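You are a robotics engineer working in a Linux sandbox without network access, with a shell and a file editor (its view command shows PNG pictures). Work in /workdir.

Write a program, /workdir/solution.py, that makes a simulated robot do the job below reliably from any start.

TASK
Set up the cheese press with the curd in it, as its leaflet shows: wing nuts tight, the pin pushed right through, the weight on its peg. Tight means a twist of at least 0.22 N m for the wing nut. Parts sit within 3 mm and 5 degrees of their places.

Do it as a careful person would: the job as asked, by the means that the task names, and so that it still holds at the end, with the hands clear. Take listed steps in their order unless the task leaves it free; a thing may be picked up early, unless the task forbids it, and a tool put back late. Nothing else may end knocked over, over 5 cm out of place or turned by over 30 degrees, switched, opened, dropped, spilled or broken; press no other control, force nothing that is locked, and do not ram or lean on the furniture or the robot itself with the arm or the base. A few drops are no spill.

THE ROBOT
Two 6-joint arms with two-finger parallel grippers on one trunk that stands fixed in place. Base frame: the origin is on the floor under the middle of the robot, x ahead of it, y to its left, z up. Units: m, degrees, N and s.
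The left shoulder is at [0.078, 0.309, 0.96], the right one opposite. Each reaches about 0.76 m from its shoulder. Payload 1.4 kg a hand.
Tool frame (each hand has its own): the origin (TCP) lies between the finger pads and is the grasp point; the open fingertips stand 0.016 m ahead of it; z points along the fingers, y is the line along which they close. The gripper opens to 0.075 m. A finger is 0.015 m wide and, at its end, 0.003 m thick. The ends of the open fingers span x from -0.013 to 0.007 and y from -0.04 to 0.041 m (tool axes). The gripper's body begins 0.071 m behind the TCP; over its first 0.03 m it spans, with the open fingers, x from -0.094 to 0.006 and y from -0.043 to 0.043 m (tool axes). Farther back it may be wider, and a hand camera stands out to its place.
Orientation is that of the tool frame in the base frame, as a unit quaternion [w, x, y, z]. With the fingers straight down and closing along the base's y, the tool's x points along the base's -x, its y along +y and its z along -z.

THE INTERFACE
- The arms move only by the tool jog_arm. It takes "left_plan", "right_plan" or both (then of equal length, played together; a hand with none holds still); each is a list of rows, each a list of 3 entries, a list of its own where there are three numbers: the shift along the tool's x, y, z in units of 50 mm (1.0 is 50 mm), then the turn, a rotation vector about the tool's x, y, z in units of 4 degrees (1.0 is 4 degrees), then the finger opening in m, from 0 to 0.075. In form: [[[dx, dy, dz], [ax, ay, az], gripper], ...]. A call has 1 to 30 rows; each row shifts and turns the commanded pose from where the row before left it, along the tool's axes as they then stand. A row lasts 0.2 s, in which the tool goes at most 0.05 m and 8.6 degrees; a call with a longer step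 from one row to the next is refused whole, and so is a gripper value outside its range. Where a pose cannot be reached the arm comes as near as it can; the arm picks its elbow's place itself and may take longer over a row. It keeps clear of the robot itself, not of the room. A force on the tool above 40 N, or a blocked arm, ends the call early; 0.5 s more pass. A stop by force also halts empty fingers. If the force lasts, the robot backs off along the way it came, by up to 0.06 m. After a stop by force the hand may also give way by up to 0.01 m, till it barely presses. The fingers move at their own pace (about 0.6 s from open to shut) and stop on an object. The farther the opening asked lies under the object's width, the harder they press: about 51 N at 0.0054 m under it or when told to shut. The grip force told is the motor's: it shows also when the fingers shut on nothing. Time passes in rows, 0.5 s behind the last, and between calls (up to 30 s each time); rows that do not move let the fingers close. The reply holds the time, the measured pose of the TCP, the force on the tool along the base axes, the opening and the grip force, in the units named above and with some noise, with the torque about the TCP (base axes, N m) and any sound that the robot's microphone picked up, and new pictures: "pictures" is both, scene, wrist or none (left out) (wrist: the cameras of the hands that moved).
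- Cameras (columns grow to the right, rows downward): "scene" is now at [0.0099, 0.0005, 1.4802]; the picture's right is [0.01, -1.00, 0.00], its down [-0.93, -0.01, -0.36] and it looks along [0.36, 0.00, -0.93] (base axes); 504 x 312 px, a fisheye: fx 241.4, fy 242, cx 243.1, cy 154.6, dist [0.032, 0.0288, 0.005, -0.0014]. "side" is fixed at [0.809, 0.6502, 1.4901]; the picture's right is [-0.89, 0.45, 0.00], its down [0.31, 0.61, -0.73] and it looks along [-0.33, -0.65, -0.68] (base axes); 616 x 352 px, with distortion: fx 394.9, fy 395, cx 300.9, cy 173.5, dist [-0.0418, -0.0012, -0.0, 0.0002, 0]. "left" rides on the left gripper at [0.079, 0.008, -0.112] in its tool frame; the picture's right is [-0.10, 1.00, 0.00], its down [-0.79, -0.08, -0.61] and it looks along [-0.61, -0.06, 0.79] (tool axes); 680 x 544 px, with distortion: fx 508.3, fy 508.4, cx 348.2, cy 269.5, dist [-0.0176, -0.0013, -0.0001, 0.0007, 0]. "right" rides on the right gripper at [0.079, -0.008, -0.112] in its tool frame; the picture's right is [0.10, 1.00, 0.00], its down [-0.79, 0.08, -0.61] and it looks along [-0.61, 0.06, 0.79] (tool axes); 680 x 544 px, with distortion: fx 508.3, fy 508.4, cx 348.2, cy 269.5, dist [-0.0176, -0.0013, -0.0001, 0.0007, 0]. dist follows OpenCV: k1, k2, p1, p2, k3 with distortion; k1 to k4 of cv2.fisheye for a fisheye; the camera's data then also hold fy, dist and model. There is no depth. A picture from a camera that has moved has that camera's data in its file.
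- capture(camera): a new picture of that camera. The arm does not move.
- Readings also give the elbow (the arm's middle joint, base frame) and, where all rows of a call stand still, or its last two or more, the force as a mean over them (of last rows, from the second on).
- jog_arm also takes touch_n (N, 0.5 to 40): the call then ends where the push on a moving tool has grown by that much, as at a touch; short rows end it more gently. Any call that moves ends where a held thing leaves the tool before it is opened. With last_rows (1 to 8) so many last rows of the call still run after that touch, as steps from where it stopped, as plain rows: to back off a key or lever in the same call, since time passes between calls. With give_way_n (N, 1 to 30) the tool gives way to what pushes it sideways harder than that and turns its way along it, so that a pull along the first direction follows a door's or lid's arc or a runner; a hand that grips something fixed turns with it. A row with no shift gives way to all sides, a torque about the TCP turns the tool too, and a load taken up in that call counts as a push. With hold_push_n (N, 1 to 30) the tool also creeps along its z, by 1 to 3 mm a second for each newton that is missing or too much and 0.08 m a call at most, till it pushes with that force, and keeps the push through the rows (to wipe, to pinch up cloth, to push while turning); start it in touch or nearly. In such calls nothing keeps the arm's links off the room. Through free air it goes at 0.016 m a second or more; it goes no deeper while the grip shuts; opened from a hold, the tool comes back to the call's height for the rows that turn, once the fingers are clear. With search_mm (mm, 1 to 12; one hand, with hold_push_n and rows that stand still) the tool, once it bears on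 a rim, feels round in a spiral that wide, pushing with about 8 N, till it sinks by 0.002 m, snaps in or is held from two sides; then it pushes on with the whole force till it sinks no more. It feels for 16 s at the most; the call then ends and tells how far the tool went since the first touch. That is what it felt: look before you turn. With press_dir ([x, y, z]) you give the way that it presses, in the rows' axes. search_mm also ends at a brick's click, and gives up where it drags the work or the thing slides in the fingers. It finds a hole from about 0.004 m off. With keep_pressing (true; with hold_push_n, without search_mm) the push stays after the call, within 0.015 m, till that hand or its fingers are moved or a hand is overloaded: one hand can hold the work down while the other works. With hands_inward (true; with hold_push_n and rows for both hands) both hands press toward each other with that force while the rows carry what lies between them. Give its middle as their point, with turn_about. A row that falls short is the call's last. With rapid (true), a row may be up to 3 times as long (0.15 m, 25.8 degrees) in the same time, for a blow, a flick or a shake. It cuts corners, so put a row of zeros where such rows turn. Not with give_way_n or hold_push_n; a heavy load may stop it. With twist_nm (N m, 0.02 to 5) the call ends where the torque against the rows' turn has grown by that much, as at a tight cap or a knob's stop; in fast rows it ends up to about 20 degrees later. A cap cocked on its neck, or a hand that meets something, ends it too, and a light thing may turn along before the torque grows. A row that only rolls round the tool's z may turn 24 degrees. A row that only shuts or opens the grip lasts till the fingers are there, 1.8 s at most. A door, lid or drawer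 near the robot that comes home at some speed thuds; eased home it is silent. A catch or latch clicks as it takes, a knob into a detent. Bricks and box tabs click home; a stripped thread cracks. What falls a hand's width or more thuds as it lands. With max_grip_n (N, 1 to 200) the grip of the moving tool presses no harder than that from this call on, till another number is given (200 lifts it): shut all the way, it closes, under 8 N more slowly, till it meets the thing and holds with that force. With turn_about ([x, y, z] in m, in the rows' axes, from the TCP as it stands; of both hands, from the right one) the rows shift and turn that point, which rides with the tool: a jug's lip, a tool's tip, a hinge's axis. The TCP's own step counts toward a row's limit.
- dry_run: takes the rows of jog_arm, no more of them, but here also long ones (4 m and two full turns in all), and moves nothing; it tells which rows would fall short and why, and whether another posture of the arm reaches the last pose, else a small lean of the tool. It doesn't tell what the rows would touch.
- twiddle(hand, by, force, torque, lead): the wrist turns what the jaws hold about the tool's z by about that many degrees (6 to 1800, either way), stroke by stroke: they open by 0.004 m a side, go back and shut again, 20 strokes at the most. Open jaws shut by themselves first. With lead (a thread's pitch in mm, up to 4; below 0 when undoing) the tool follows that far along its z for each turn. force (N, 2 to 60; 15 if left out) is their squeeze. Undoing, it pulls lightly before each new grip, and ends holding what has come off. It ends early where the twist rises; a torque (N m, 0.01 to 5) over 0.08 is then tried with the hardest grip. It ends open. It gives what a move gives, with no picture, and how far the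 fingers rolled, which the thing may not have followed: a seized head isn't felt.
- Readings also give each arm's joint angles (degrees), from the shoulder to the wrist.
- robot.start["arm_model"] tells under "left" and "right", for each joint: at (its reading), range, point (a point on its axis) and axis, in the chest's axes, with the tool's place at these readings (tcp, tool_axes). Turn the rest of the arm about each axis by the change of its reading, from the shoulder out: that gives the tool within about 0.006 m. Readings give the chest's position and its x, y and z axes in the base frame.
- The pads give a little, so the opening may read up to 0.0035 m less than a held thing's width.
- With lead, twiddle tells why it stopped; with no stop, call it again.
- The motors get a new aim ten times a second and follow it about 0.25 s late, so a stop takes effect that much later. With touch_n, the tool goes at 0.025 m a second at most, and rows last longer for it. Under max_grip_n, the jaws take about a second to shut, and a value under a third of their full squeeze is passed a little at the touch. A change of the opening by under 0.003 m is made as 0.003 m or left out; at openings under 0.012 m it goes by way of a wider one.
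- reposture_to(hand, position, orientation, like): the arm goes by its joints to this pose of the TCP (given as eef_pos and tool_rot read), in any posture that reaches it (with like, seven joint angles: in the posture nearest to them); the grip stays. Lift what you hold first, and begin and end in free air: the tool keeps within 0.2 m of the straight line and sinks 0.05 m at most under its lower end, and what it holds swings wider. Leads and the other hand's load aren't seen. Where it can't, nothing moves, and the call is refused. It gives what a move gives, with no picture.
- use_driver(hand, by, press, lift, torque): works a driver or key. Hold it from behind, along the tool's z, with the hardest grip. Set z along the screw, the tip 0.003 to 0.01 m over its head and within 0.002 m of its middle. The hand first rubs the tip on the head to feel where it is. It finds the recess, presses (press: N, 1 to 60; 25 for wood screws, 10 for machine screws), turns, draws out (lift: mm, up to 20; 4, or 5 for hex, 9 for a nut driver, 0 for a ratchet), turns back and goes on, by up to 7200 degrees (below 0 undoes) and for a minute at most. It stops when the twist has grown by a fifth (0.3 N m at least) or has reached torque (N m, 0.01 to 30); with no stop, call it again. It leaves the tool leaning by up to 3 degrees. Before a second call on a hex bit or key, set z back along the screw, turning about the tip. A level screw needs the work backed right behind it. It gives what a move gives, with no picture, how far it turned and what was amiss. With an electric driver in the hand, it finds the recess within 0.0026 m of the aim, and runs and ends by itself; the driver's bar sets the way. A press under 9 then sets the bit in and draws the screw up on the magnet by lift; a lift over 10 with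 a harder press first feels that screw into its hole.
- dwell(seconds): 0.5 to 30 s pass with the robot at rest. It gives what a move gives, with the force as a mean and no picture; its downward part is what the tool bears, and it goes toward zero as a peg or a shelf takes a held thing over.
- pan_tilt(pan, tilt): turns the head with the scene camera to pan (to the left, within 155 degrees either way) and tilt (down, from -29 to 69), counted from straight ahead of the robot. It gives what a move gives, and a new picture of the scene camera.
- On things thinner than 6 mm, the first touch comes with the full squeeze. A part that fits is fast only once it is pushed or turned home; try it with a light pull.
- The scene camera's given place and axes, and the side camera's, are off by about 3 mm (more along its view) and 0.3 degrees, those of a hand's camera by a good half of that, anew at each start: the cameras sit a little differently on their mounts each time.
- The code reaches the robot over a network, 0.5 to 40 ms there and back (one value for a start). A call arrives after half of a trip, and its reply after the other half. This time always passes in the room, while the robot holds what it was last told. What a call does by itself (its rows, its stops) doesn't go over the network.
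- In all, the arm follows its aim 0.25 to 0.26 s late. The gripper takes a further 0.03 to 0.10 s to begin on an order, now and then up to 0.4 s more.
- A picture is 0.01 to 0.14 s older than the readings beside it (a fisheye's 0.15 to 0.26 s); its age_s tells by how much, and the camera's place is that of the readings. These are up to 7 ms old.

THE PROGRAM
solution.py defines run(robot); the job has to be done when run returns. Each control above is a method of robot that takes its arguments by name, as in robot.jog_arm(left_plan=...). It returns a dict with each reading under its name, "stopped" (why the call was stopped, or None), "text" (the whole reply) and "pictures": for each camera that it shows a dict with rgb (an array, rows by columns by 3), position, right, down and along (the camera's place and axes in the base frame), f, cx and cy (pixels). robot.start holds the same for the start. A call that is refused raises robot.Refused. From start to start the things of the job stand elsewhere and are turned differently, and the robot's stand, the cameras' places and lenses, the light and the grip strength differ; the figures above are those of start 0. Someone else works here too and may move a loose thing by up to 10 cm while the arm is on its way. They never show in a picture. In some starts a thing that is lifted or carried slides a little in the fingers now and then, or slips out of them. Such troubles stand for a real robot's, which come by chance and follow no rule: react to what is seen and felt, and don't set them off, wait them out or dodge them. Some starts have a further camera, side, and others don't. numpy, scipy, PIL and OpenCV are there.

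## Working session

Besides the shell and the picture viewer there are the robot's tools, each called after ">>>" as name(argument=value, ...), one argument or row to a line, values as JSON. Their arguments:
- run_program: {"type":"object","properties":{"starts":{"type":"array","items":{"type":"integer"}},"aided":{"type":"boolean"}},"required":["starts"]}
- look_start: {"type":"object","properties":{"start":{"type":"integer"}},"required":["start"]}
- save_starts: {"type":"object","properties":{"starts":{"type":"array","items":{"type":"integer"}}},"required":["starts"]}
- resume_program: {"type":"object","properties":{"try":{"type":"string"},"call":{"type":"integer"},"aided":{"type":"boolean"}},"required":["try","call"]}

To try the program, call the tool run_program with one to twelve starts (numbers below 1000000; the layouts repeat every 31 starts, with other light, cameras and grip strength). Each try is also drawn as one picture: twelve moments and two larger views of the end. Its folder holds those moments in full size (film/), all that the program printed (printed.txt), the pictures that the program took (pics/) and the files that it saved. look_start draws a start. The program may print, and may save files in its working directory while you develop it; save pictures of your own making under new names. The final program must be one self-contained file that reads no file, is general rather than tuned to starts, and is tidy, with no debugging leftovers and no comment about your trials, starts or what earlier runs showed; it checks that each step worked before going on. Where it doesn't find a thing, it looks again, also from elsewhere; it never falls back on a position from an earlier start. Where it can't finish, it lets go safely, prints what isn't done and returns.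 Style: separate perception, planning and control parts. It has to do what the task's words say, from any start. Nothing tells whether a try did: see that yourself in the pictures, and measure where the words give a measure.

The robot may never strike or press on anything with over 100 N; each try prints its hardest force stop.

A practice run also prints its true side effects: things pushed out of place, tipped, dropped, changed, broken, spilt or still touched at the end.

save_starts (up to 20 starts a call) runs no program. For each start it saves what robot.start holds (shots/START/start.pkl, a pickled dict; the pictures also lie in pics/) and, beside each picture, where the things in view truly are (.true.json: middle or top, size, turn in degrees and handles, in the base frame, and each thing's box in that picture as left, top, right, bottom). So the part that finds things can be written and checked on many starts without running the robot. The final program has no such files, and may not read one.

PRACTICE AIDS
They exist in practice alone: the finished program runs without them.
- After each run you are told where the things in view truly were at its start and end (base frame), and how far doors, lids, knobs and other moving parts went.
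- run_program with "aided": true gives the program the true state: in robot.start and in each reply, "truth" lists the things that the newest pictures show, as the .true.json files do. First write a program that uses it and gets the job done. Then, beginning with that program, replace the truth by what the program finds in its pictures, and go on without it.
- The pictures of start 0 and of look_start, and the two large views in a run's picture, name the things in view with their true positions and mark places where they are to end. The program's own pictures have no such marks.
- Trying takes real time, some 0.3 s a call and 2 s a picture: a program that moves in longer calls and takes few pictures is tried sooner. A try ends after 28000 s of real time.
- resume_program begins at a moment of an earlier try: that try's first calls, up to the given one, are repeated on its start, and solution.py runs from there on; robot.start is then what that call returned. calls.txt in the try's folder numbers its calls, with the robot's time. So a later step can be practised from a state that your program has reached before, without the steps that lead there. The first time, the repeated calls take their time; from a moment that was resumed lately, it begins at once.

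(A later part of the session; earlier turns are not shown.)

```bash
cd /workdir; cp -r src tmp/src_before_hum; python - <<'EOF'
import sys; sys.path.insert(0,'dev')
from ed import *
sub('70', '''    def learn(self, heading, lag, noise):
        """Takes in what the joints that moved still lag behind; noise is in degrees."""
        self.wander(0.08)
        rows = np.c_[np.abs(heading), heading]
''', '''    def learn(self, heading, lag, noise):
        """Takes in what the joints lag behind after a move, or after a hum without heading; noise is in degrees."""
        self.wander(0.08)
        rows = np.c_[np.abs(heading) if heading.any() else np.ones(6), heading]
''')
sub('70', '''    ROCK = np.array([1, 1, -1, 1, 1, 1])
''', '''    ROCK = np.array([1, 1, -1, 1, 1, 1])
    HUM = np.array([2.7, 2.4, -2.2, -2.7, 2.8, 2.7])
''')
sub('70', '''    def sway_rows(''', '''    def centres(self, tools, forces=0, focus=(0, 0, 0)):
        """The commands about which the arm hums to be at these poses and to exert forces at a point of the hand."""
        self.play, forces = np.zeros(6), np.broadcast_to(forces, (len(tools), 3))
        return np.array([self.command_for(joints, np.zeros(6)) + self.exerting(joints, force, carry(tool, np.array(focus)))
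                         for joints, tool, force in zip(self.reaching(tools), tools, forces)])

    def hum_rows(self, centres, sizes):
        shakes = np.outer(sizes * (-1) ** np.arange(len(sizes)), self.HUM * self.friction.lead())
        return [row for command in (*(centres + shakes), centres[-1]) for row in self.rows_to(command)]

    def sway_rows(''')
cut('70', '    def send(self, arm, rows', '    def travel(', '''    def send(self, plans, may_stop=False, **options):
        """Plays the rows of one arm, or of both together; False if the robot ended them early."""
        count = max(map(len, plans.values()))
        plans = {arm: rows + arm.still(count - len(rows)) for arm, rows in plans.items()}
        for first in range(0, count, 30):
            self.note(self.robot.jog_arm(**{arm.hand + "_plan": rows[first:first + 30] for arm, rows in plans.items()},
                                         pictures="none", **options))
            reason = self.reading["stopped"] or "out of reach" in self.reading["text"] and "out of reach"
            if reason:
                for arm in plans:
                    self.rest(arm)
                if not may_stop:
                    raise Trouble(f"a move was stopped: {reason}")
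                return False
        return True

    def rest(self, arm):
        """After a stop: makes the pose in which the arm stands the one that further rows start from."""
        arm.rest_command()
        x, y, z, w = Rotation.from_matrix(arm.command_pose[:3, :3]).as_quat()
        with contextlib.suppress(self.robot.Refused):
            self.note(self.robot.reposture_to(hand=arm.hand, position=arm.command_pose[:3, 3].tolist(),
                                              orientation=[w, x, y, z], like=np.insert(arm.command / DEG, 2, 0).tolist()))

    def hum(self, centres, size=1.0):
        """Plays a hum about each arm's commands, which fades at their end."""
        count = min(map(len, centres.values()))
        sizes = np.minimum(size, 0.45 + 0.11 * np.arange(count)[::-1])
        for beats in np.array_split(np.arange(count), 1 + (count - 1) // 26):
            self.send({arm: arm.hum_rows(commands[beats], sizes[beats]) for arm, commands in centres.items()})

    def ease(self, arm, first, last, step=0.002, size=1.0, **push):
        """A straight move that gives way to a light touch."""
        shares = np.r_[np.linspace(0, 1, len(arm.line(first, last, step)) + 1)[1:], np.ones(7)]
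        self.hum({arm: arm.centres(between(first, last, shares), **push)}, size)

    def settle(self, arm, tool):
        """A short and exact move through free air."""
        for _ in range(3):
            self.ease(arm, arm.tool(), tool, 0.003, 1.2)
            arm.learn(0.15)
            if norm((arm.tool() - tool)[:3, 3]) < MM:
                break

''')
sub('00', 'import itertools', 'import contextlib\nimport itertools')
import re
for f in ('src/70_rig.py','src/80_hands.py'):
    s=open(f).read()
    s=s.replace('self.send(arm, arm.glide_rows([*stops[:-1], stops[-1] + (last - stops[-1]) * ease, stops[-1]]))','self.send({arm: arm.glide_rows([*stops[:-1], stops[-1] + (last - stops[-1]) * ease, stops[-1]])})')
    s=s.replace('self.send(arm, arm.glide_rows(arm.line(arm.tool(), tool, step)) + arm.still(1))','self.send({arm: arm.glide_rows(arm.line(arm.tool(), tool, step)) + arm.still(1)})')
    s=s.replace('self.send(arm, arm.stroke_rows(*ends))','self.send({arm: arm.stroke_rows(*ends)})')
    s=s.replace('self.send(arm, arm.sway_rows([*path, *path[[-1] * 3]], [size] * len(path) + [1, 0.8, 0.5]))','self.send({arm: arm.sway_rows([*path, *path[[-1] * 3]], [size] * len(path) + [1, 0.8, 0.5])})')
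    s=s.replace('self.send(arm, arm.scrub_rows(','self.send({arm: arm.scrub_rows(').replace('np.linspace(0.9, 1.3, 12)))','np.linspace(0.9, 1.3, 12))})')
    s=s.replace('self.send(arm, arm.glide_rows(path, [arm.exerting(q, way, centre) for q in path]), True','self.send({arm: arm.glide_rows(path, [arm.exerting(q, way, centre) for q in path])}, True')
    s=s.replace('self.send(arm, arm.still(3),','self.send({arm: arm.still(3)},')
    s=s.replace('self.send(arm, arm.rows_to(arm.command_for(arm.joints(), np.zeros(6))))','self.send({arm: arm.rows_to(arm.command_for(arm.joints(), np.zeros(6)))})')
    s=s.replace('self.rig.send(arm, arm.glide_rows(path, extras) + arm.still(1))','self.rig.send({arm: arm.glide_rows(path, extras) + arm.still(1)})')
    open(f,'w').write(s)
EOF
grep -n "send(arm" src/*
cat > dev/x_pin.py <<'EOF'
def run(robot):
    job, label, extra = begin(robot); H = job.hands; rig = job.rig; sc = job.scene
    d, arm = extra['d'], H.arms[extra['hand']]; helper = H.arms[other_than(arm.hand)]; pin = d.thing
    lever, base, bridge = (sc.all(k)[0] for k in ('lever', 'base', 'bridge'))
    def state():
        L = inverse(bridge.pose()) @ lever.pose(rig.postures())
        say('   peg', carry(L, np.array([97, 0, 11]) * MM) / MM - [165, 0, 50.4], rotation_vector(L) / DEG, 'base', base.pose()[:2, 3] / MM, rotation_vector(base.pose())[2:] / DEG,
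            'head', carry(inverse(bridge.pose()) @ d.thing.pose(rig.postures()), np.array([0, 0, 10]) * MM) / MM - [-35, -25.5, 50.4])
    try:
        if label == 'pinhover':
            for a in (arm, helper):
                rig.rest(a); a.friction = Friction()
            for t in sc.press():
                if t.kind not in ('base', 'lever', 'nut'):
                    P = t.local(); P = turn(align(P[:3, 2], Z * np.sign(P[2, 2])), P[:3, 3]) @ P
                    if t is bridge: P[2, 3] = 0.12
                    t.assume(P, spread_of([0.6, 0.6, 0.3], [0.1, 0.1, 0.3]), t.parent)
            rig.settle(arm, d.tool(0.046)); H.measure(d); state()
            for allowed in (0.6, 0.8, 1, 1.2):
                rig.settle(arm, d.tool(0.041))
                if H.measure(d)[1] < allowed * MM: break
            pin.assume(pin.local(), spread_of(0.3, 0.2), arm.hand, pin.pivot)
            rig.ease(arm, d.tool(0.041), d.tool(0.029), 0.001); lift = H.measure(d)[0]; state()
            rig.grip(arm, 0, 6); lift = H.measure(d)[0]; state()
            if lift > 0.033: return
            rest = shift(X * lever.local()[0, 3] - X * 0.068) @ turn(Y * 2.75 * DEG, np.array([9, 0, 39]) * MM) @ job.seats[10].pose
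            lever.assume(rest, spread_of([2, 0.5, 0.1], [0.3, 0.03, 1]), bridge, np.array([-103, 0, 11]) * MM)
            pinch = PINCHES['lever'][6]
            sp = H.space(helper, close=sc.press(), later=arm.chain.solve(np.array([d.tool(0)])))
            c = pick_costs(sp, lever.pose()[None], pinch.takes, pinch.opening)[:, 0]; i = np.argmin(c); say('take', i, c[i])
            take = Take(c[i], helper.hand, pinch, pinch.takes[i], pinch.holds[i])
            H.reach_for(helper, lever, take); state()
            tool = helper.tool(); rig.grip(helper, 0, 25); take.attach(lever, tool, helper.gap); lever.error.spread = spread_of(0.6, 0.2)
            sc.follow([rig.look(helper.hand)], [lever]); state()
            checkpoint('grip', d=d, hand=arm.hand)
        def level(x): return bridge.pose() @ job.seats[10].pose @ shift(X * np.array(x)[..., None] - Z * MM) @ turn(-Y * 1.2 * DEG, lever.pivot) @ inverse(lever.local())
        tip = carry(pin.local(), d.seat.foci[0]); lift = d.errors(rig.postures())[0]
        rig.settle(helper, level(0)); H.measure(d); state()
        for k in range(7):
            rig.settle(helper, level(0)); state()
            n = 24; last = lift
            tools = between(d.tool(lift), d.tool(max(lift - 0.008, -0.003)), np.minimum(1, np.arange(1, n + 1) / 8))
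            plans = {arm: arm.centres(tools, -d.way() * 0.7, tip)}
            if lift > 0.025: plans[helper] = helper.centres(level(np.sin(np.linspace(0, 2 * np.pi, n)) * min(k, 2) * 1.5 * MM))
            rig.hum(plans); lift = H.measure(d)[0]; state()
            if lift < 0.001: break
        checkpoint('pin2', d=d, hand=arm.hand)
    except Trouble as e:
        say('TROUBLE', e, job.rig.reading.get('text', '')[:150])
EOF
python - <<'EOF'
import sys; sys.path.insert(0,'/workdir/dev')
from ed import *
sub('dev/fake.py','    dwell=twiddle=pan_tilt','    dwell=twiddle=pan_tilt\n    def reposture_to(s,hand,**k): s.T[hand]=s.c[hand].tool(s.q[hand]); s.r["stopped"]=None; return dict(s.r)')
EOF
./build.sh dev/harness.py dev/x_pin.py; export OMP_NUM_THREADS=1 OPENBLAS_NUM_THREADS=1; python dev/dry.py /workdir/runs/034_start2/ck_2132.9_pinhover.pkl
```

```text
--- 2: t 2201 cpu 0 done 11
```

>>> resume_program(
  try="034_start2",
  call=1183,
)

```text
start 2: the program ran to its end; ended at 2164 s after 24 calls; force stops 0; side effects: press pin is still touched; picture: runs/041_start2/film.png
truly, at the start (base frame, m): cheese press base middle [0.475, 0.031, 0.817], turned 2.0 degrees; whey dish middle [0.524, 0.464, 0.758], turned 95.0 degrees; cheese mould middle [0.442, 0.224, 0.776], turned -3.0 degrees; cheese curd middle [0.389, 0.327, 0.77], turned -45.0 degrees; round follower middle [0.28, 0.191, 0.763], turned -31.0 degrees; press pillar middle [0.369, 0.4, 0.796], turned -106.0 degrees; press pillar middle [0.279, 0.333, 0.796], turned -66.0 degrees; press bridge middle [0.536, -0.339, 0.78], turned 92.0 degrees; press plunger middle [0.597, 0.189, 0.769], turned 9.0 degrees; press lever middle [0.605, -0.324, 0.769], turned 79.0 degrees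; pivot pin middle [0.316, -0.29, 0.754], turned -75.0 degrees; iron weight middle [0.326, -0.423, 0.764], turned 152.0 degrees; wing nut middle [0.457, -0.232, 0.759], turned 20.0 degrees; wing nut middle [0.445, -0.376, 0.759], turned -7.0 degrees; curd board middle [0.431, 0.321, 0.753], turned -87.0 degrees; lever board middle [0.472, -0.322, 0.745], turned -88.0 degrees
truly, at the end (base frame, m): cheese press base middle [0.371, 0.076, 0.818], turned 7.0 degrees; whey dish middle [0.336, 0.073, 0.777], turned 42.0 degrees; cheese mould middle [0.336, 0.074, 0.798], turned -45.0 degrees; round follower middle [0.336, 0.075, 0.828], turned -40.0 degrees; press pillar middle [0.423, 0.082, 0.815], turned -144.0 degrees; press pillar middle [0.248, 0.061, 0.813], turned -132.0 degrees; press bridge middle [0.335, 0.073, 0.89], turned 7.0 degrees; press plunger middle [0.335, 0.073, 0.87], turned 32.0 degrees; press lever middle [0.403, 0.081, 0.916], turned 6.0 degrees; pivot pin middle [0.307, 0.027, 0.915], turned 6.0 degrees; iron weight middle [0.326, -0.423, 0.764], turned 152.0 degrees; wing nut middle [0.248, 0.064, 0.884], turned 136.0 degrees; wing nut middle [0.423, 0.084, 0.885], turned -108.0 degrees; curd board middle [0.431, 0.321, 0.753], turned -87.0 degrees; lever board middle [0.472, -0.322, 0.745], turned -88.0 degrees
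resume /workdir/runs/034_start2/ck_2132.9_pinhover.pkl 2132.9 off 0.2 mm
2142   v1 pin fit 0.47/0.57 lift 45.5/37 aside 1.9 tilt 0.7 inhand [ 2.3  0.5 -2.9][0.8 1.4 0.1]
2142    peg [ 0.5 -1.6 -7.5] [ 0.7  2.7 -0.6] base [374.   75.2] [6.7] head [ -1.  -45.5  -1.4]
2150   v2 pin fit 0.44/0.59 lift 40.0/37 aside 0.7 tilt 0.9 inhand [ 2.5  0.5 -2.7][-0.6  0.5  0.6]
2153   v3 pin fit 0.47/0.57 lift 41.2/37 aside 1.3 tilt 0.3 inhand [ 2.5  0.5 -2.8][0.3 0.7 0.4]
2156   v4 pin fit 0.45/0.59 lift 40.1/37 aside 0.8 tilt 0.2 inhand [ 2.4  0.5 -2.6][-0.1  0.5  0.4]
2162   v5 pin fit 0.38/0.58 lift 32.9/37 aside 5.5 tilt 0.5 inhand [0.1 0.  0.1][-0.   0.  -0.1]
2162    peg [ 0.1 -2.1 -8. ] [-1.1  2.7 -0.7] base [371.4  77.9] [6.8] head [  2.3 -32.9   4.5]
2164   grip right gap 17.6 force 8.2
2164   v6 pin fit 0.44/0.57 lift 36.1/37 aside 5.8 tilt 1.4 inhand [ 0.1 -0.  -0. ][ 0.   0.  -0.1]
2164    peg [ 0.6 -0.9 -7.9] [ 0.1  2.7 -0.5] base [370.8  81.7] [6.7] head [  2.7 -36.1   3.9]
```

```bash
cd /workdir; python - <<'EOF'
import sys; sys.path.insert(0,'/workdir/dev')
from ed import *
cut('dev/x_pin.py','            for allowed in (0.6','            rest = shift', '''            H.enter(arm, d)
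            pin.assume(pin.local(), spread_of(0.3, 0.2), arm.hand, pin.pivot)
            rig.grip(arm, 0, 6); lift = H.measure(d)[0]; state()
            rig.ease(arm, d.tool(lift), d.tool(0.029), 0.001); lift = H.measure(d)[0]; state()
            if lift > 0.033: return
''')
sub('dev/x_pin.py','lift - 0.008','lift - 0.006'); sub('dev/x_pin.py','* 0.7, tip','* 0.0, tip'); sub('dev/x_pin.py','range(7)','range(9)')
sub('dev/x_pin.py','            rig.settle(helper, level(0)); state()\n            n','            if lift > 0.025: rig.settle(helper, level(0)); state()\n            n')
EOF
./build.sh dev/harness.py dev/x_pin.py; export OMP_NUM_THREADS=1 OPENBLAS_NUM_THREADS=1; python dev/dry.py /workdir/runs/034_start2/ck_2132.9_pinhover.pkl
```

```text
--- 2: t 2211 cpu 0 done 11
```

>>> resume_program(
  try="034_start2",
  call=1183,
)

```text
start 2: the program ran to its end; ended at 2159 s after 21 calls; force stops 0; side effects: press pin is still touched; picture: runs/042_start2/film.png
truly, at the start (base frame, m): cheese press base middle [0.475, 0.031, 0.817], turned 2.0 degrees; whey dish middle [0.524, 0.464, 0.758], turned 95.0 degrees; cheese mould middle [0.442, 0.224, 0.776], turned -3.0 degrees; cheese curd middle [0.389, 0.327, 0.77], turned -45.0 degrees; round follower middle [0.28, 0.191, 0.763], turned -31.0 degrees; press pillar middle [0.369, 0.4, 0.796], turned -106.0 degrees; press pillar middle [0.279, 0.333, 0.796], turned -66.0 degrees; press bridge middle [0.536, -0.339, 0.78], turned 92.0 degrees; press plunger middle [0.597, 0.189, 0.769], turned 9.0 degrees; press lever middle [0.605, -0.324, 0.769], turned 79.0 degrees; pivot pin middle [0.316, -0.29, 0.754], turned -75.0 degrees; iron weight middle [0.326, -0.423, 0.764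], turned 152.0 degrees; wing nut middle [0.457, -0.232, 0.759], turned 20.0 degrees; wing nut middle [0.445, -0.376, 0.759], turned -7.0 degrees; curd board middle [0.431, 0.321, 0.753], turned -87.0 degrees; lever board middle [0.472, -0.322, 0.745], turned -88.0 degrees
truly, at the end (base frame, m): cheese press base middle [0.371, 0.076, 0.818], turned 6.0 degrees; whey dish middle [0.336, 0.073, 0.777], turned 42.0 degrees; cheese mould middle [0.336, 0.075, 0.798], turned -45.0 degrees; round follower middle [0.336, 0.075, 0.828], turned -40.0 degrees; press pillar middle [0.423, 0.083, 0.815], turned -144.0 degrees; press pillar middle [0.248, 0.062, 0.813], turned -132.0 degrees; press bridge middle [0.334, 0.074, 0.89], turned 7.0 degrees; press plunger middle [0.335, 0.074, 0.87], turned 32.0 degrees; press lever middle [0.402, 0.081, 0.916], turned 6.0 degrees; pivot pin middle [0.304, 0.029, 0.909], turned 7.0 degrees; iron weight middle [0.326, -0.423, 0.764], turned 152.0 degrees; wing nut middle [0.248, 0.064, 0.884], turned 136.0 degrees; wing nut middle [0.422, 0.084, 0.885], turned -108.0 degrees; curd board middle [0.431, 0.321, 0.753], turned -87.0 degrees; lever board middle [0.472, -0.322, 0.745], turned -88.0 degrees
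resume /workdir/runs/034_start2/ck_2132.9_pinhover.pkl 2132.9 off 0.2 mm
2142   v1 pin fit 0.46/0.58 lift 45.2/37 aside 1.6 tilt 0.7 inhand [ 2.3  0.5 -2.9][0.4 1.4 0.3]
2142    peg [ 0.5 -1.7 -7.5] [ 0.7  2.7 -0.7] base [374.   75.6] [6.8] head [  0.  -45.2  -1.2]
2145     stroke 12 miss [-0.4  0.4  3.7]
2145   v2 pin fit 0.41/0.62 lift 48.1/37 aside 3.3 tilt 1.1 inhand [ 2.1  0.5 -2.6][0.5 1.  0.3]
2148     stroke 8 miss [ 0.8 -0.6  0.2]
2148   v3 pin fit 0.48/0.59 lift 44.8/37 aside 0.7 tilt 0.7 inhand [ 2.3  0.5 -2.8][0.1 0.9 0.4]
2151     stroke 0 miss [-0.6  0.1 -0. ]
2154     scrub
2155   grip right gap 17.6 force 8.4
2155   v4 pin fit 0.38/0.58 lift 33.3/37 aside 4.7 tilt 1.5 inhand [0.  0.  0.1][0.  0.1 0.1]
2155    peg [ 0.  -1.8 -7.9] [-1.   2.6 -0.6] base [371.4  79.5] [6.9] head [  4.5 -33.3   0.8]
2159   v5 pin fit 0.38/0.56 lift 34.3/37 aside 1.6 tilt 0.1 inhand [ 0.1 -0.  -0.1][ 0.   0.  -0.1]
2159    peg [ 0.6 -0.7 -7.7] [-0.1  2.6 -0.4] base [371.4  80.3] [6.4] head [ -0.1 -34.3  -1.6]
```

```bash
cd /workdir; export OMP_NUM_THREADS=1; AT="(0,0,-35)" S=450 N=2 python dev/hv.py 042 3:18 5:18; cat dev/viz.py | tail -12
```

```text
    if hand:
        for p in view.postures.values():
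            for sh,T in p.bodies():
                P=Outline(sh,T,view.pose()[:3,3]).points; dot(view.project(P).clip(-1e3,2e3),(0,255,255))
    cv2.putText(im,label,(3,15),0,0.5,(0,255,255),1)
    return im
def sheet(ims,n,path='/workdir/tmp/a.png'):
    h=max(i.shape[0] for i in ims); w=max(i.shape[1] for i in ims)
    ims=[cv2.copyMakeBorder(i,0,h-i.shape[0],0,w-i.shape[1],0) for i in ims]
    while len(ims)%n: ims.append(ims[0]*0)
    cv2.imwrite(path,np.vstack([np.hstack(ims[i:i+n]) for i in range(0,len(ims),n)]))
KIND={'cheese press base':'base','whey dish':'dish','cheese mould':'mould','cheese curd':'curd','round follower':'follower','press pillar':'pillar','press bridge':'bridge','press plunger':'plunger','press lever':'lever','pivot pin':'pin','iron weight':'weight','wing nut':'nut','lever board':'board','curd board':'board'}
```

View /workdir/tmp/a.png

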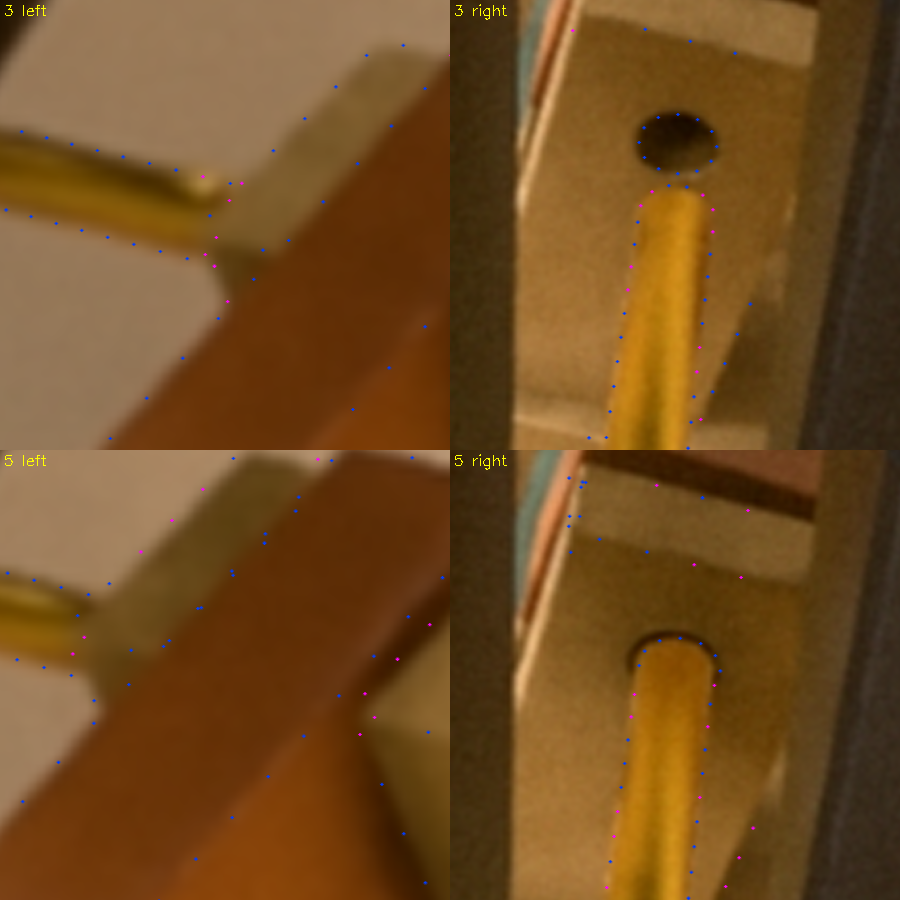

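```bash
cd /workdir; export OMP_NUM_THREADS=1; python - <<'EOF'
import sys; sys.path.insert(0,'dev')
from hlib import *
import viz
job,_,_=undump('runs/034_start2/ck_2132.9_pinhover.pkl'); print(job.scene.table.near, job.scene.all('base')[0].pose()[:3,3]/MM)
best=[]
for p in glob.glob('runs/0[2-4]*_start2/v*.pkl')[::3]:
    try: sc,views,free,seen,_=undump(p)
    except Exception as e: continue
    b=sc.all('base')[0]
    for v in views:
        for c in grid(both(.135),both(.065),[0]):
            w=carry(b.pose(),c); e=carry(inverse(b.pose()),v.pose()[:3,3])-c
            if e[1]*c[1]>0 and v.lens.shows(v.project(w[None]),30)[0]:
                best.append((np.arctan2(e[2],abs(e[1]))/DEG+norm(e)*40,p,v.camera.parent,tuple(c)))
best.sort(); ims=[]; seen_=set()
for a,p,h,c in best:
    if (round(a/2),c) in seen_: continue
    seen_.add((round(a/2),c))
    sc,views,*_=undump(p); v=[v for v in views if v.camera.parent==h][0]; print(a,p,h,c)
    ims.append(viz.overlay(v,sc.all('base'),sc.things,carry(sc.all('base')[0].pose(),np.array(c)),0.05,400,label=p[5:8]+p[-8:]))
    if len(ims)==6: break
viz.sheet(ims,3)
EOF
```

```text
0.254 [374.15  76.03 740.04]
37.252424110066194 runs/024_start2/v011.pkl left (np.float64(0.135), np.float64(0.065), np.float64(0.0))
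40.986140580636636 runs/024_start2/v011.pkl left (np.float64(-0.135), np.float64(0.065), np.float64(0.0))
41.07403142426189 runs/024_start2/v019.pkl right (np.float64(-0.135), np.float64(-0.065), np.float64(0.0))
41.34068094228992 runs/025_start2/v048.pkl left (np.float64(0.135), np.float64(0.065), np.float64(0.0))
41.53654702555475 runs/033_start2/v014.pkl right (np.float64(0.135), np.float64(-0.065), np.float64(0.0))
43.030990043972224 runs/027_start2/v001.pkl right (np.float64(0.135), np.float64(-0.065), np.float64(0.0))
```

View /workdir/tmp/a.png

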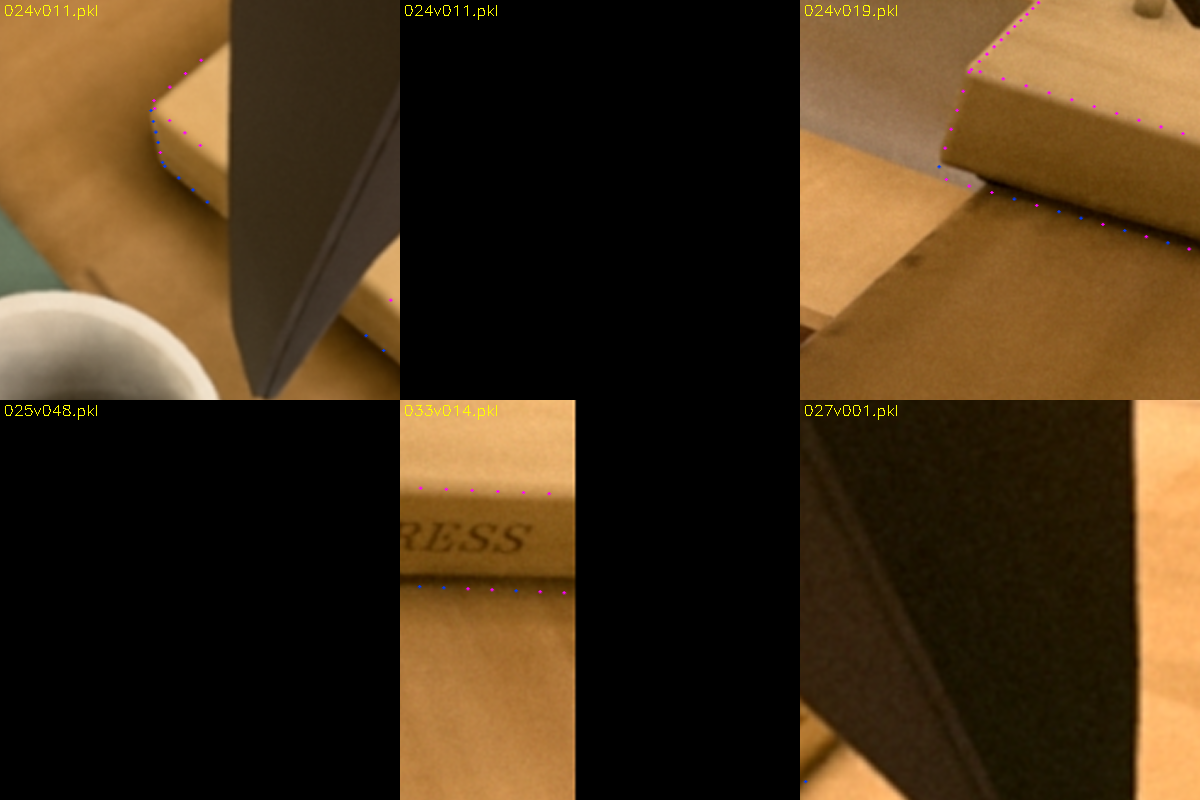

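```bash
cd /workdir; export OMP_NUM_THREADS=1; python - <<'EOF'
import sys; sys.path.insert(0,'dev')
from hlib import *
import viz
ims=[]
files=sorted(glob.glob('runs/0[2-4]*_start2/v*.pkl'))
best=[]
for p in files[::2]:
    try: sc,views,free,seen,_=undump(p)
    except Exception as e: continue
    b=sc.all('base')[0]
    for v in views:
        for c in grid(both(.135),both(.066),[0.002]):
            w=carry(b.pose(),c); e=carry(inverse(b.pose()),v.pose()[:3,3])-c
            if e[1]*c[1]>0 and v.lens.shows(v.project(w[None]),30)[0] and v.unhidden(w[None],sc.things)[0]:
                best.append((np.arctan2(e[2],abs(e[1]))/DEG,p,v.camera.parent,tuple(c)))
best.sort(); seen_=set()
for a,p,h,c in best:
    if (round(a/3),c) in seen_: continue
    seen_.add((round(a/3),c))
    sc,views,*_=undump(p); v=[v for v in views if v.camera.parent==h][0]; print(round(a),p,h,np.array(c)/MM)
    b=sc.all('base')[0]
    b.shape=Shape([box(both(150), both(65), (4, DECK), "pale", soft=2)]+[Tube(20,0,4,at=(x,y,0)) for x,y in grid(both(130),both(48))],step=3)
    ims.append(viz.overlay(v,[b],sc.things,carry(b.pose(),np.array(c)),0.035,400,label=p[5:8]+p[-8:]))
    if len(ims)==6: break
viz.sheet(ims,3)
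EOF
python - <<'EOF'
import sys; sys.path.insert(0,'/workdir/dev')
from ed import *
sub('dev/x_pin.py','            rig.settle(arm, d.tool(0.046))','            base.assume(base.pose(), spread_of([8, 8, 1], [1.5, 1.5, 3]), None, (0, 0, 0))\n            rig.settle(arm, d.tool(0.046))')
sub('dev/x_pin.py','''            rig.ease(arm, d.tool(lift), d.tool(0.029), 0.001); lift = H.measure(d)[0]; state()
''','''            for _ in range(3):
                rig.ease(arm, d.tool(lift), d.tool(0.029), 0.001); lift = H.measure(d)[0]; state()
                if lift < 0.032: break
''')
EOF
./build.sh dev/harness.py dev/x_pin.py; grep -n "LEVEL\b\|^FREE\|^LOCATED" src/2*.py | head
```

```text
11 runs/034_start2/v021.pkl right [135. -66.   2.]
13 runs/024_start2/v001.pkl left [135.  66.   2.]
23 runs/024_start2/v011.pkl left [135.  66.   2.]
25 runs/024_start2/v007.pkl right [-135.  -66.    2.]
26 runs/034_start2/v055.pkl right [135. -66.   2.]
30 runs/024_start2/v017.pkl right [-135.  -66.    2.]
src/24_search.py:85:FREE, LEVEL = spread_of(4, 8), spread_of([5, 5, 0.05], [0.02, 0.02, 5])
src/24_search.py:86:LOCATED = spread_of([3, 3, 1.2], [1.5, 1.5, 4])
src/24_search.py:217:            thing, fit = self.fitted(kind, pose if kind in FLAT else self.laid_flat(kind, pose), LEVEL)
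src/26_scene.py:159:            thing.assume(thing.pose(), LEVEL if thing.kind in FLAT else LOCATED)
```

View /workdir/tmp/a.png

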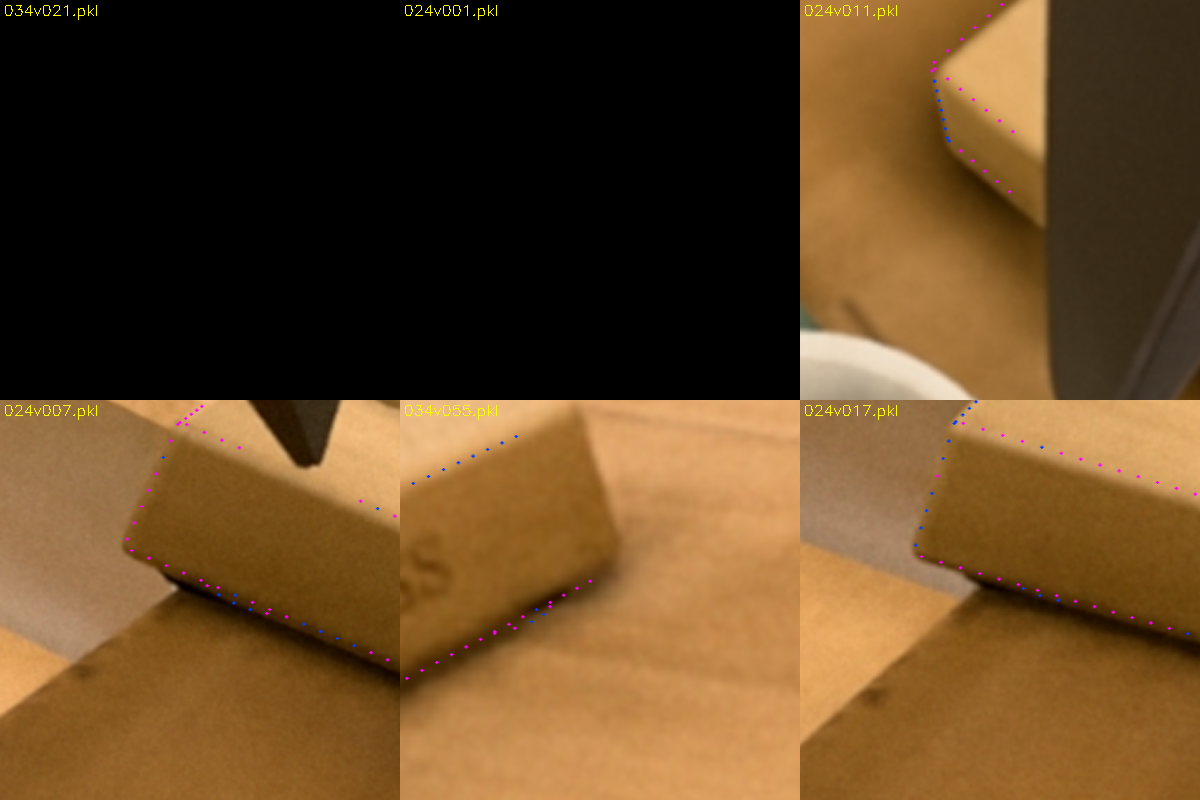

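>>> resume_program(
  try="034_start2",
  call=1183,
)

```text
start 2: the program ran to its end; ended at 2170 s after 30 calls; force stops 0; side effects: press pin is still touched; picture: runs/043_start2/film.png
truly, at the start (base frame, m): cheese press base middle [0.475, 0.031, 0.817], turned 2.0 degrees; whey dish middle [0.524, 0.464, 0.758], turned 95.0 degrees; cheese mould middle [0.442, 0.224, 0.776], turned -3.0 degrees; cheese curd middle [0.389, 0.327, 0.77], turned -45.0 degrees; round follower middle [0.28, 0.191, 0.763], turned -31.0 degrees; press pillar middle [0.369, 0.4, 0.796], turned -106.0 degrees; press pillar middle [0.279, 0.333, 0.796], turned -66.0 degrees; press bridge middle [0.536, -0.339, 0.78], turned 92.0 degrees; press plunger middle [0.597, 0.189, 0.769], turned 9.0 degrees; press lever middle [0.605, -0.324, 0.769], turned 79.0 degrees; pivot pin middle [0.316, -0.29, 0.754], turned -75.0 degrees; iron weight middle [0.326, -0.423, 0.764], turned 152.0 degrees; wing nut middle [0.457, -0.232, 0.759], turned 20.0 degrees; wing nut middle [0.445, -0.376, 0.759], turned -7.0 degrees; curd board middle [0.431, 0.321, 0.753], turned -87.0 degrees; lever board middle [0.472, -0.322, 0.745], turned -88.0 degrees
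truly, at the end (base frame, m): cheese press base middle [0.371, 0.076, 0.818], turned 7.0 degrees; whey dish middle [0.336, 0.073, 0.777], turned 42.0 degrees; cheese mould middle [0.336, 0.075, 0.798], turned -45.0 degrees; round follower middle [0.336, 0.075, 0.828], turned -40.0 degrees; press pillar middle [0.423, 0.083, 0.815], turned -144.0 degrees; press pillar middle [0.248, 0.062, 0.813], turned -132.0 degrees; press bridge middle [0.334, 0.074, 0.89], turned 7.0 degrees; press plunger middle [0.335, 0.074, 0.87], turned 32.0 degrees; press lever middle [0.402, 0.081, 0.916], turned 6.0 degrees; pivot pin middle [0.304, 0.029, 0.91], turned 7.0 degrees; iron weight middle [0.326, -0.423, 0.764], turned 152.0 degrees; wing nut middle [0.248, 0.064, 0.884], turned 136.0 degrees; wing nut middle [0.422, 0.084, 0.885], turned -108.0 degrees; curd board middle [0.431, 0.321, 0.753], turned -87.0 degrees; lever board middle [0.472, -0.322, 0.745], turned -88.0 degrees
resume /workdir/runs/034_start2/ck_2132.9_pinhover.pkl 2132.9 off 0.2 mm
2142   v1 pin fit 0.46/0.58 lift 46.7/37 aside 2.2 tilt 1.0 inhand [ 2.3  0.5 -3.1][0.6 1.5 0.2]
2142    peg [ 0.5 -1.5 -7.5] [ 0.6  2.7 -0.6] base [373.7  76.4] [6.7] head [ -1.8 -46.7  -1. ]
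2145     stroke 12 miss [-0.4 -0.1  2.8]
2145   v2 pin fit 0.42/0.61 lift 48.9/37 aside 2.9 tilt 1.2 inhand [ 2.3  0.5 -2.8][0.1 1.  0.4]
2148     stroke 8 miss [ 1.4  0.3 -0.2]
2148   v3 pin fit 0.46/0.56 lift 43.8/37 aside 1.4 tilt 1.3 inhand [ 2.5  0.5 -2.5][-0.   0.5  0.5]
2151     stroke 8 miss [-0.4 -0.1  0.8]
2151   v4 pin fit 0.47/0.60 lift 44.2/37 aside 0.7 tilt 0.3 inhand [ 2.3  0.5 -2.5][-0.1  0.8  0.4]
2154     stroke 0 miss [-0.8 -0.3 -0.1]
2156     scrub
2158   grip right gap 17.6 force 8.2
2158   v5 pin fit 0.40/0.61 lift 33.7/37 aside 6.5 tilt 1.5 inhand [-0.  -0.   0.2][ 0.   0.1 -0. ]
2158    peg [-0.1 -1.2 -7.9] [-0.5  2.7 -0.3] base [372.5  79.2] [7.] head [  5.6 -33.7   2.5]
2162   v6 pin fit 0.44/0.57 lift 35.2/37 aside 1.1 tilt 0.7 inhand [ 0.  -0.  -0.2][ 0.   0.  -0.1]
2162    peg [ 0.6 -1.3 -7.6] [ 0.6  2.7 -0.6] base [372.5  77. ] [6.8] head [  0.2 -35.2  -1.6]
2166   v7 pin fit 0.40/0.59 lift 35.2/37 aside 1.0 tilt 0.9 inhand [ 0.1 -0.  -0.2][ 0.  -0.  -0.1]
2166    peg [ 0.7 -1.2 -7.7] [ 0.6  2.7 -0.6] base [372.2  77.5] [6.8] head [  0.1 -35.2  -0.3]
2170   v8 pin fit 0.42/0.58 lift 35.1/37 aside 0.8 tilt 0.9 inhand [ 0.1 -0.  -0.2][ 0.  -0.  -0.1]
2170    peg [ 0.7 -1.2 -7.7] [ 0.6  2.7 -0.6] base [372.1  77.2] [6.7] head [  0.1 -35.1  -0.1]
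```

```bash
cd /workdir; ls runs/037_start2 | grep -v "^v" ; for r in 034 035 036 037; do echo == $r; grep "pin fit.*lift" runs/${r}_start2/printed.txt | cut -c1-70 | tail -14; done; cat runs/037_start2/calls.txt | tail -2; cat shots/2/pics/*right.true.json | python -c "
import json,sys
d=json.load(sys.stdin)
for t in (d if isinstance(d,list) else d.get('things',d)):
    if 'pin' in str(t) or 'lever' in str(t): print(t)"
```

```text
calls.txt
ck_2164.4_grip.pkl
ck_2218.7_pin2.pkl
film
film.png
pics
printed.txt
solution.py
== 034
2125   v56 pin fit 0.64 lift 55.4/37 aside 9.0 tilt 0.7 inhand [ 0.9  
2131   v57 pin fit 0.37/0.59 lift 47.7/37 aside 6.5 tilt 1.0 inhand [ 
== 035
2135   v1 pin fit 0.37/0.61 lift 44.0/37 aside 5.3 tilt 1.7 inhand [ 1
2138   v2 pin fit 0.46/0.58 lift 44.1/37 aside 1.7 tilt 0.8 inhand [ 2
2141   v3 pin fit 0.48/0.57 lift 43.8/37 aside 1.2 tilt 1.2 inhand [ 3
2147   v4 pin fit 0.34/0.56 lift 32.4/37 aside 1.1 tilt 4.5 inhand [ 2
2154   v5 pin fit 0.22/0.61 lift 25.5/37 aside 0.7 tilt 3.9 inhand [ 2
2160   v6 pin fit 0.25/0.64 lift 25.3/37 aside 1.7 tilt 3.9 inhand [ 2
2166   v7 pin fit 0.23/0.61 lift 27.2/37 aside 1.4 tilt 2.3 inhand [ 3
2171   v8 pin fit 0.30/0.55 lift 29.5/37 aside 5.5 tilt 7.1 inhand [ 5
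2176   v9 pin fit 0.31/0.56 lift 28.7/37 aside 5.8 tilt 6.5 inhand [ 5
2181   v11 pin fit 0.30/0.59 lift 27.3/37 aside 2.1 tilt 8.1 inhand [ 
== 036
2165   v1 pin fit 0.33/0.60 lift 29.9/37 aside 3.9 tilt 2.3 inhand [ 4
2179   v6 pin fit 0.00/0.64 lift 28.4/37 aside 2.3 tilt 2.0 inhand [2.
== 037
2135   v1 pin fit 0.42/0.62 lift 44.3/37 aside 5.5 tilt 2.5 inhand [ 2
2138   v2 pin fit 0.47/0.60 lift 43.9/37 aside 1.0 tilt 0.6 inhand [ 2
2145   v3 pin fit 0.36/0.61 lift 34.0/37 aside 5.0 tilt 2.8 inhand [ 0
2149   v4 pin fit 0.34/0.58 lift 34.0/37 aside 1.2 tilt 0.4 inhand [ 0
2171   v9 pin fit 0.00/0.52 lift 33.1/37 aside 7.6 tilt 0.9 inhand [0.
2179   v10 pin fit 0.00/0.50 lift 32.6/37 aside 7.6 tilt 0.5 inhand [-
2188   v11 pin fit 0.00/0.56 lift 34.2/37 aside 4.1 tilt 0.8 inhand [ 
2197   v12 pin fit 0.00/0.54 lift 33.6/37 aside 2.9 tilt 0.4 inhand [ 
2206   v13 pin fit 0.00/0.58 lift 33.8/37 aside 3.5 tilt 0.3 inhand [ 
2215   v14 pin fit 0.00/0.51 lift 33.8/37 aside 5.3 tilt 0.2 inhand [ 
1236 2217.7 s jog_arm
1237 2218.7 s dwell
{'name': 'press lever', 'centre': [0.605, -0.324, 0.769], 'size': [0.23, 0.014, 0.038], 'yaw': 79.0, 'tilt': 0, 'foot_top_z': [0.75, 0.788], 'box': [-2, 327, 243, 385]}
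{'name': 'pivot pin', 'centre': [0.316, -0.29, 0.754], 'size': [0.018, 0.055, 0.016], 'yaw': -75.0, 'tilt': 14, 'foot_top_z': [0.74, 0.769], 'box': [40, -3, 95, 90]}
{'name': 'lever board', 'centre': [0.472, -0.322, 0.745], 'size': [0.26, 0.32, 0.01], 'yaw': -88.0, 'tilt': 0, 'foot_top_z': [0.74, 0.75], 'box': [-2, 27, 268, 361]}
```

```bash
cd /workdir; export OMP_NUM_THREADS=1; python - <<'EOF'
import sys; sys.path.insert(0,'dev')
from hlib import *
import viz, hv
ims=[]
for r,n in (('043',2),('043',5),('043',8),('035',4),('035',5),('036',6)):
    sc,views,free,seen,_=hv.get(r,n); b=sc.all('bridge')[0]; v=views[-1]
    ims.append(viz.overlay(v,[],sc.things,carry(b.pose(),np.array([-35,-22,50.4])*MM),0.017,420,label=f'{r} {n}',dots=False))
    ims[-1]=np.clip((ims[-1]/255.)**0.7*290,0,255).astype(np.uint8)
viz.sheet(ims,3)
EOF
```

```text
(no output)
```

View /workdir/tmp/a.png

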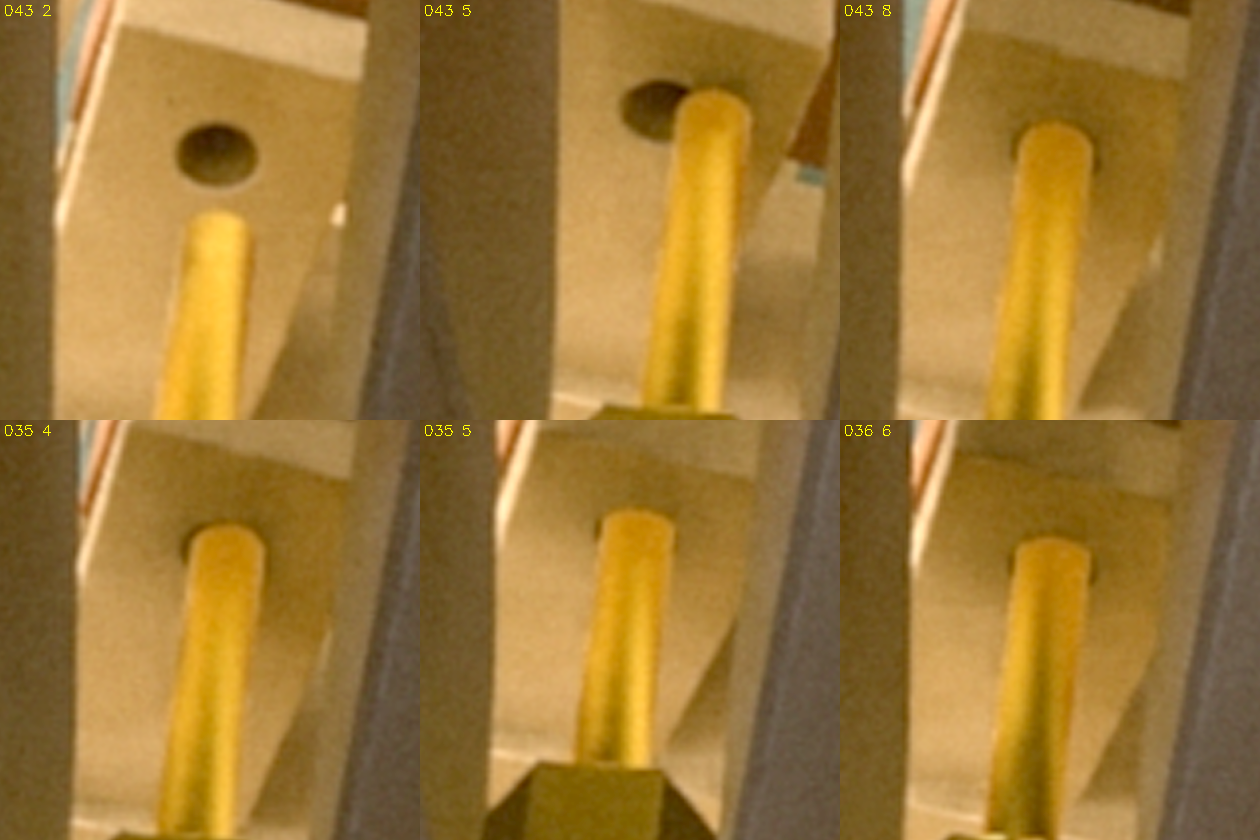

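```bash
cd /workdir; cat > dev/x_pin2.py <<'EOF'
def run(robot):
    job, label, extra = begin(robot); H = job.hands; rig = job.rig; sc = job.scene
    d, arm = extra['d'], H.arms[extra['hand']]; helper = H.arms[other_than(arm.hand)]; pin = d.thing
    lever, base, bridge = (sc.all(k)[0] for k in ('lever', 'base', 'bridge'))
    global say; loud = say; say = lambda *a: None
    def state(tag):
        lift = H.measure(d)[0]
        P = inverse(bridge.pose()) @ pin.pose(rig.postures())
        loud(tag, _S['last'][:4], 'tip', carry(P, d.seat.foci[0]) / MM - [-35, -15.5, 50.4], 'lean', P[[0, 2], 2] / DEG, 'base', rotation_vector(base.pose()) / DEG, 'y %.1f' % (arm.tool()[1, 3] / MM)); return lift
    for a in (arm, helper):
        rig.rest(a); a.friction = Friction()
    for t in sc.press():
        if t.kind not in ('base', 'lever', 'nut'):
            P = t.local(); P = turn(align(P[:3, 2], Z * np.sign(P[2, 2])), P[:3, 3]) @ P
            if t is bridge: P[2, 3] = 0.12
            t.assume(P, spread_of([0.6, 0.6, 0.3], [0.1, 0.1, 0.3]), t.parent)
    base.assume(base.pose(), spread_of([8, 8, 1], [1.5, 1.5, 3]), None, (0, 0, 0))
    rig.settle(arm, d.tool(0.044)); state('free'); state('free')
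    pin.assume(pin.local(), spread_of(0.3, 0.2), arm.hand, pin.pivot)
    tip = carry(pin.local(), d.seat.foci[0]); rng = np.random.default_rng(1)
    def circle(n, lo, hi, period):
        return np.linspace(lo, hi, n)[:, None] * (rotation(d.way() * np.arange(n)[:, None] * 2 * np.pi / period) @ Z)
    for trial in range(6):
        off = shift(spin(bridge.pose(), unit(rng.normal(size=3) * [1, 0, 1]) * 1.3 * MM))
        rig.settle(arm, off @ d.tool(0.040)); state(f'{trial} hover')
        rig.ease(arm, off @ d.tool(0.040), off @ d.tool(0.031), 0.0015); lift = state('  touch')
        for k in range(3):
            if lift < 0.0325: break
            n = 26; side = circle(n, 0.4, 1.0 + 0.2 * k, 7); side[-4:] *= np.array([.75, .5, .25, 0])[:, None]
            rig.hum({arm: arm.centres(np.array([d.tool(0.034)] * n), -d.way() * 1.5 + side, tip)}); lift = state('  scrub')
        rig.ease(arm, d.tool(lift), d.tool(0.048), 0.002); H.measure(d)
EOF
python - <<'EOF'
import sys; sys.path.insert(0,'/workdir/dev')
from ed import *
sub('10','box(both(150), both(65), (0, DECK), "pale", soft=3)','box(both(150), both(65), (4, DECK), "pale", soft=2)')
EOF
./build.sh dev/harness.py dev/x_pin2.py; export OMP_NUM_THREADS=1 OPENBLAS_NUM_THREADS=1; python dev/dry.py /workdir/runs/034_start2/ck_2132.9_pinhover.pkl
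```

```text
--- 2: t 2218 cpu 0 done 11
```

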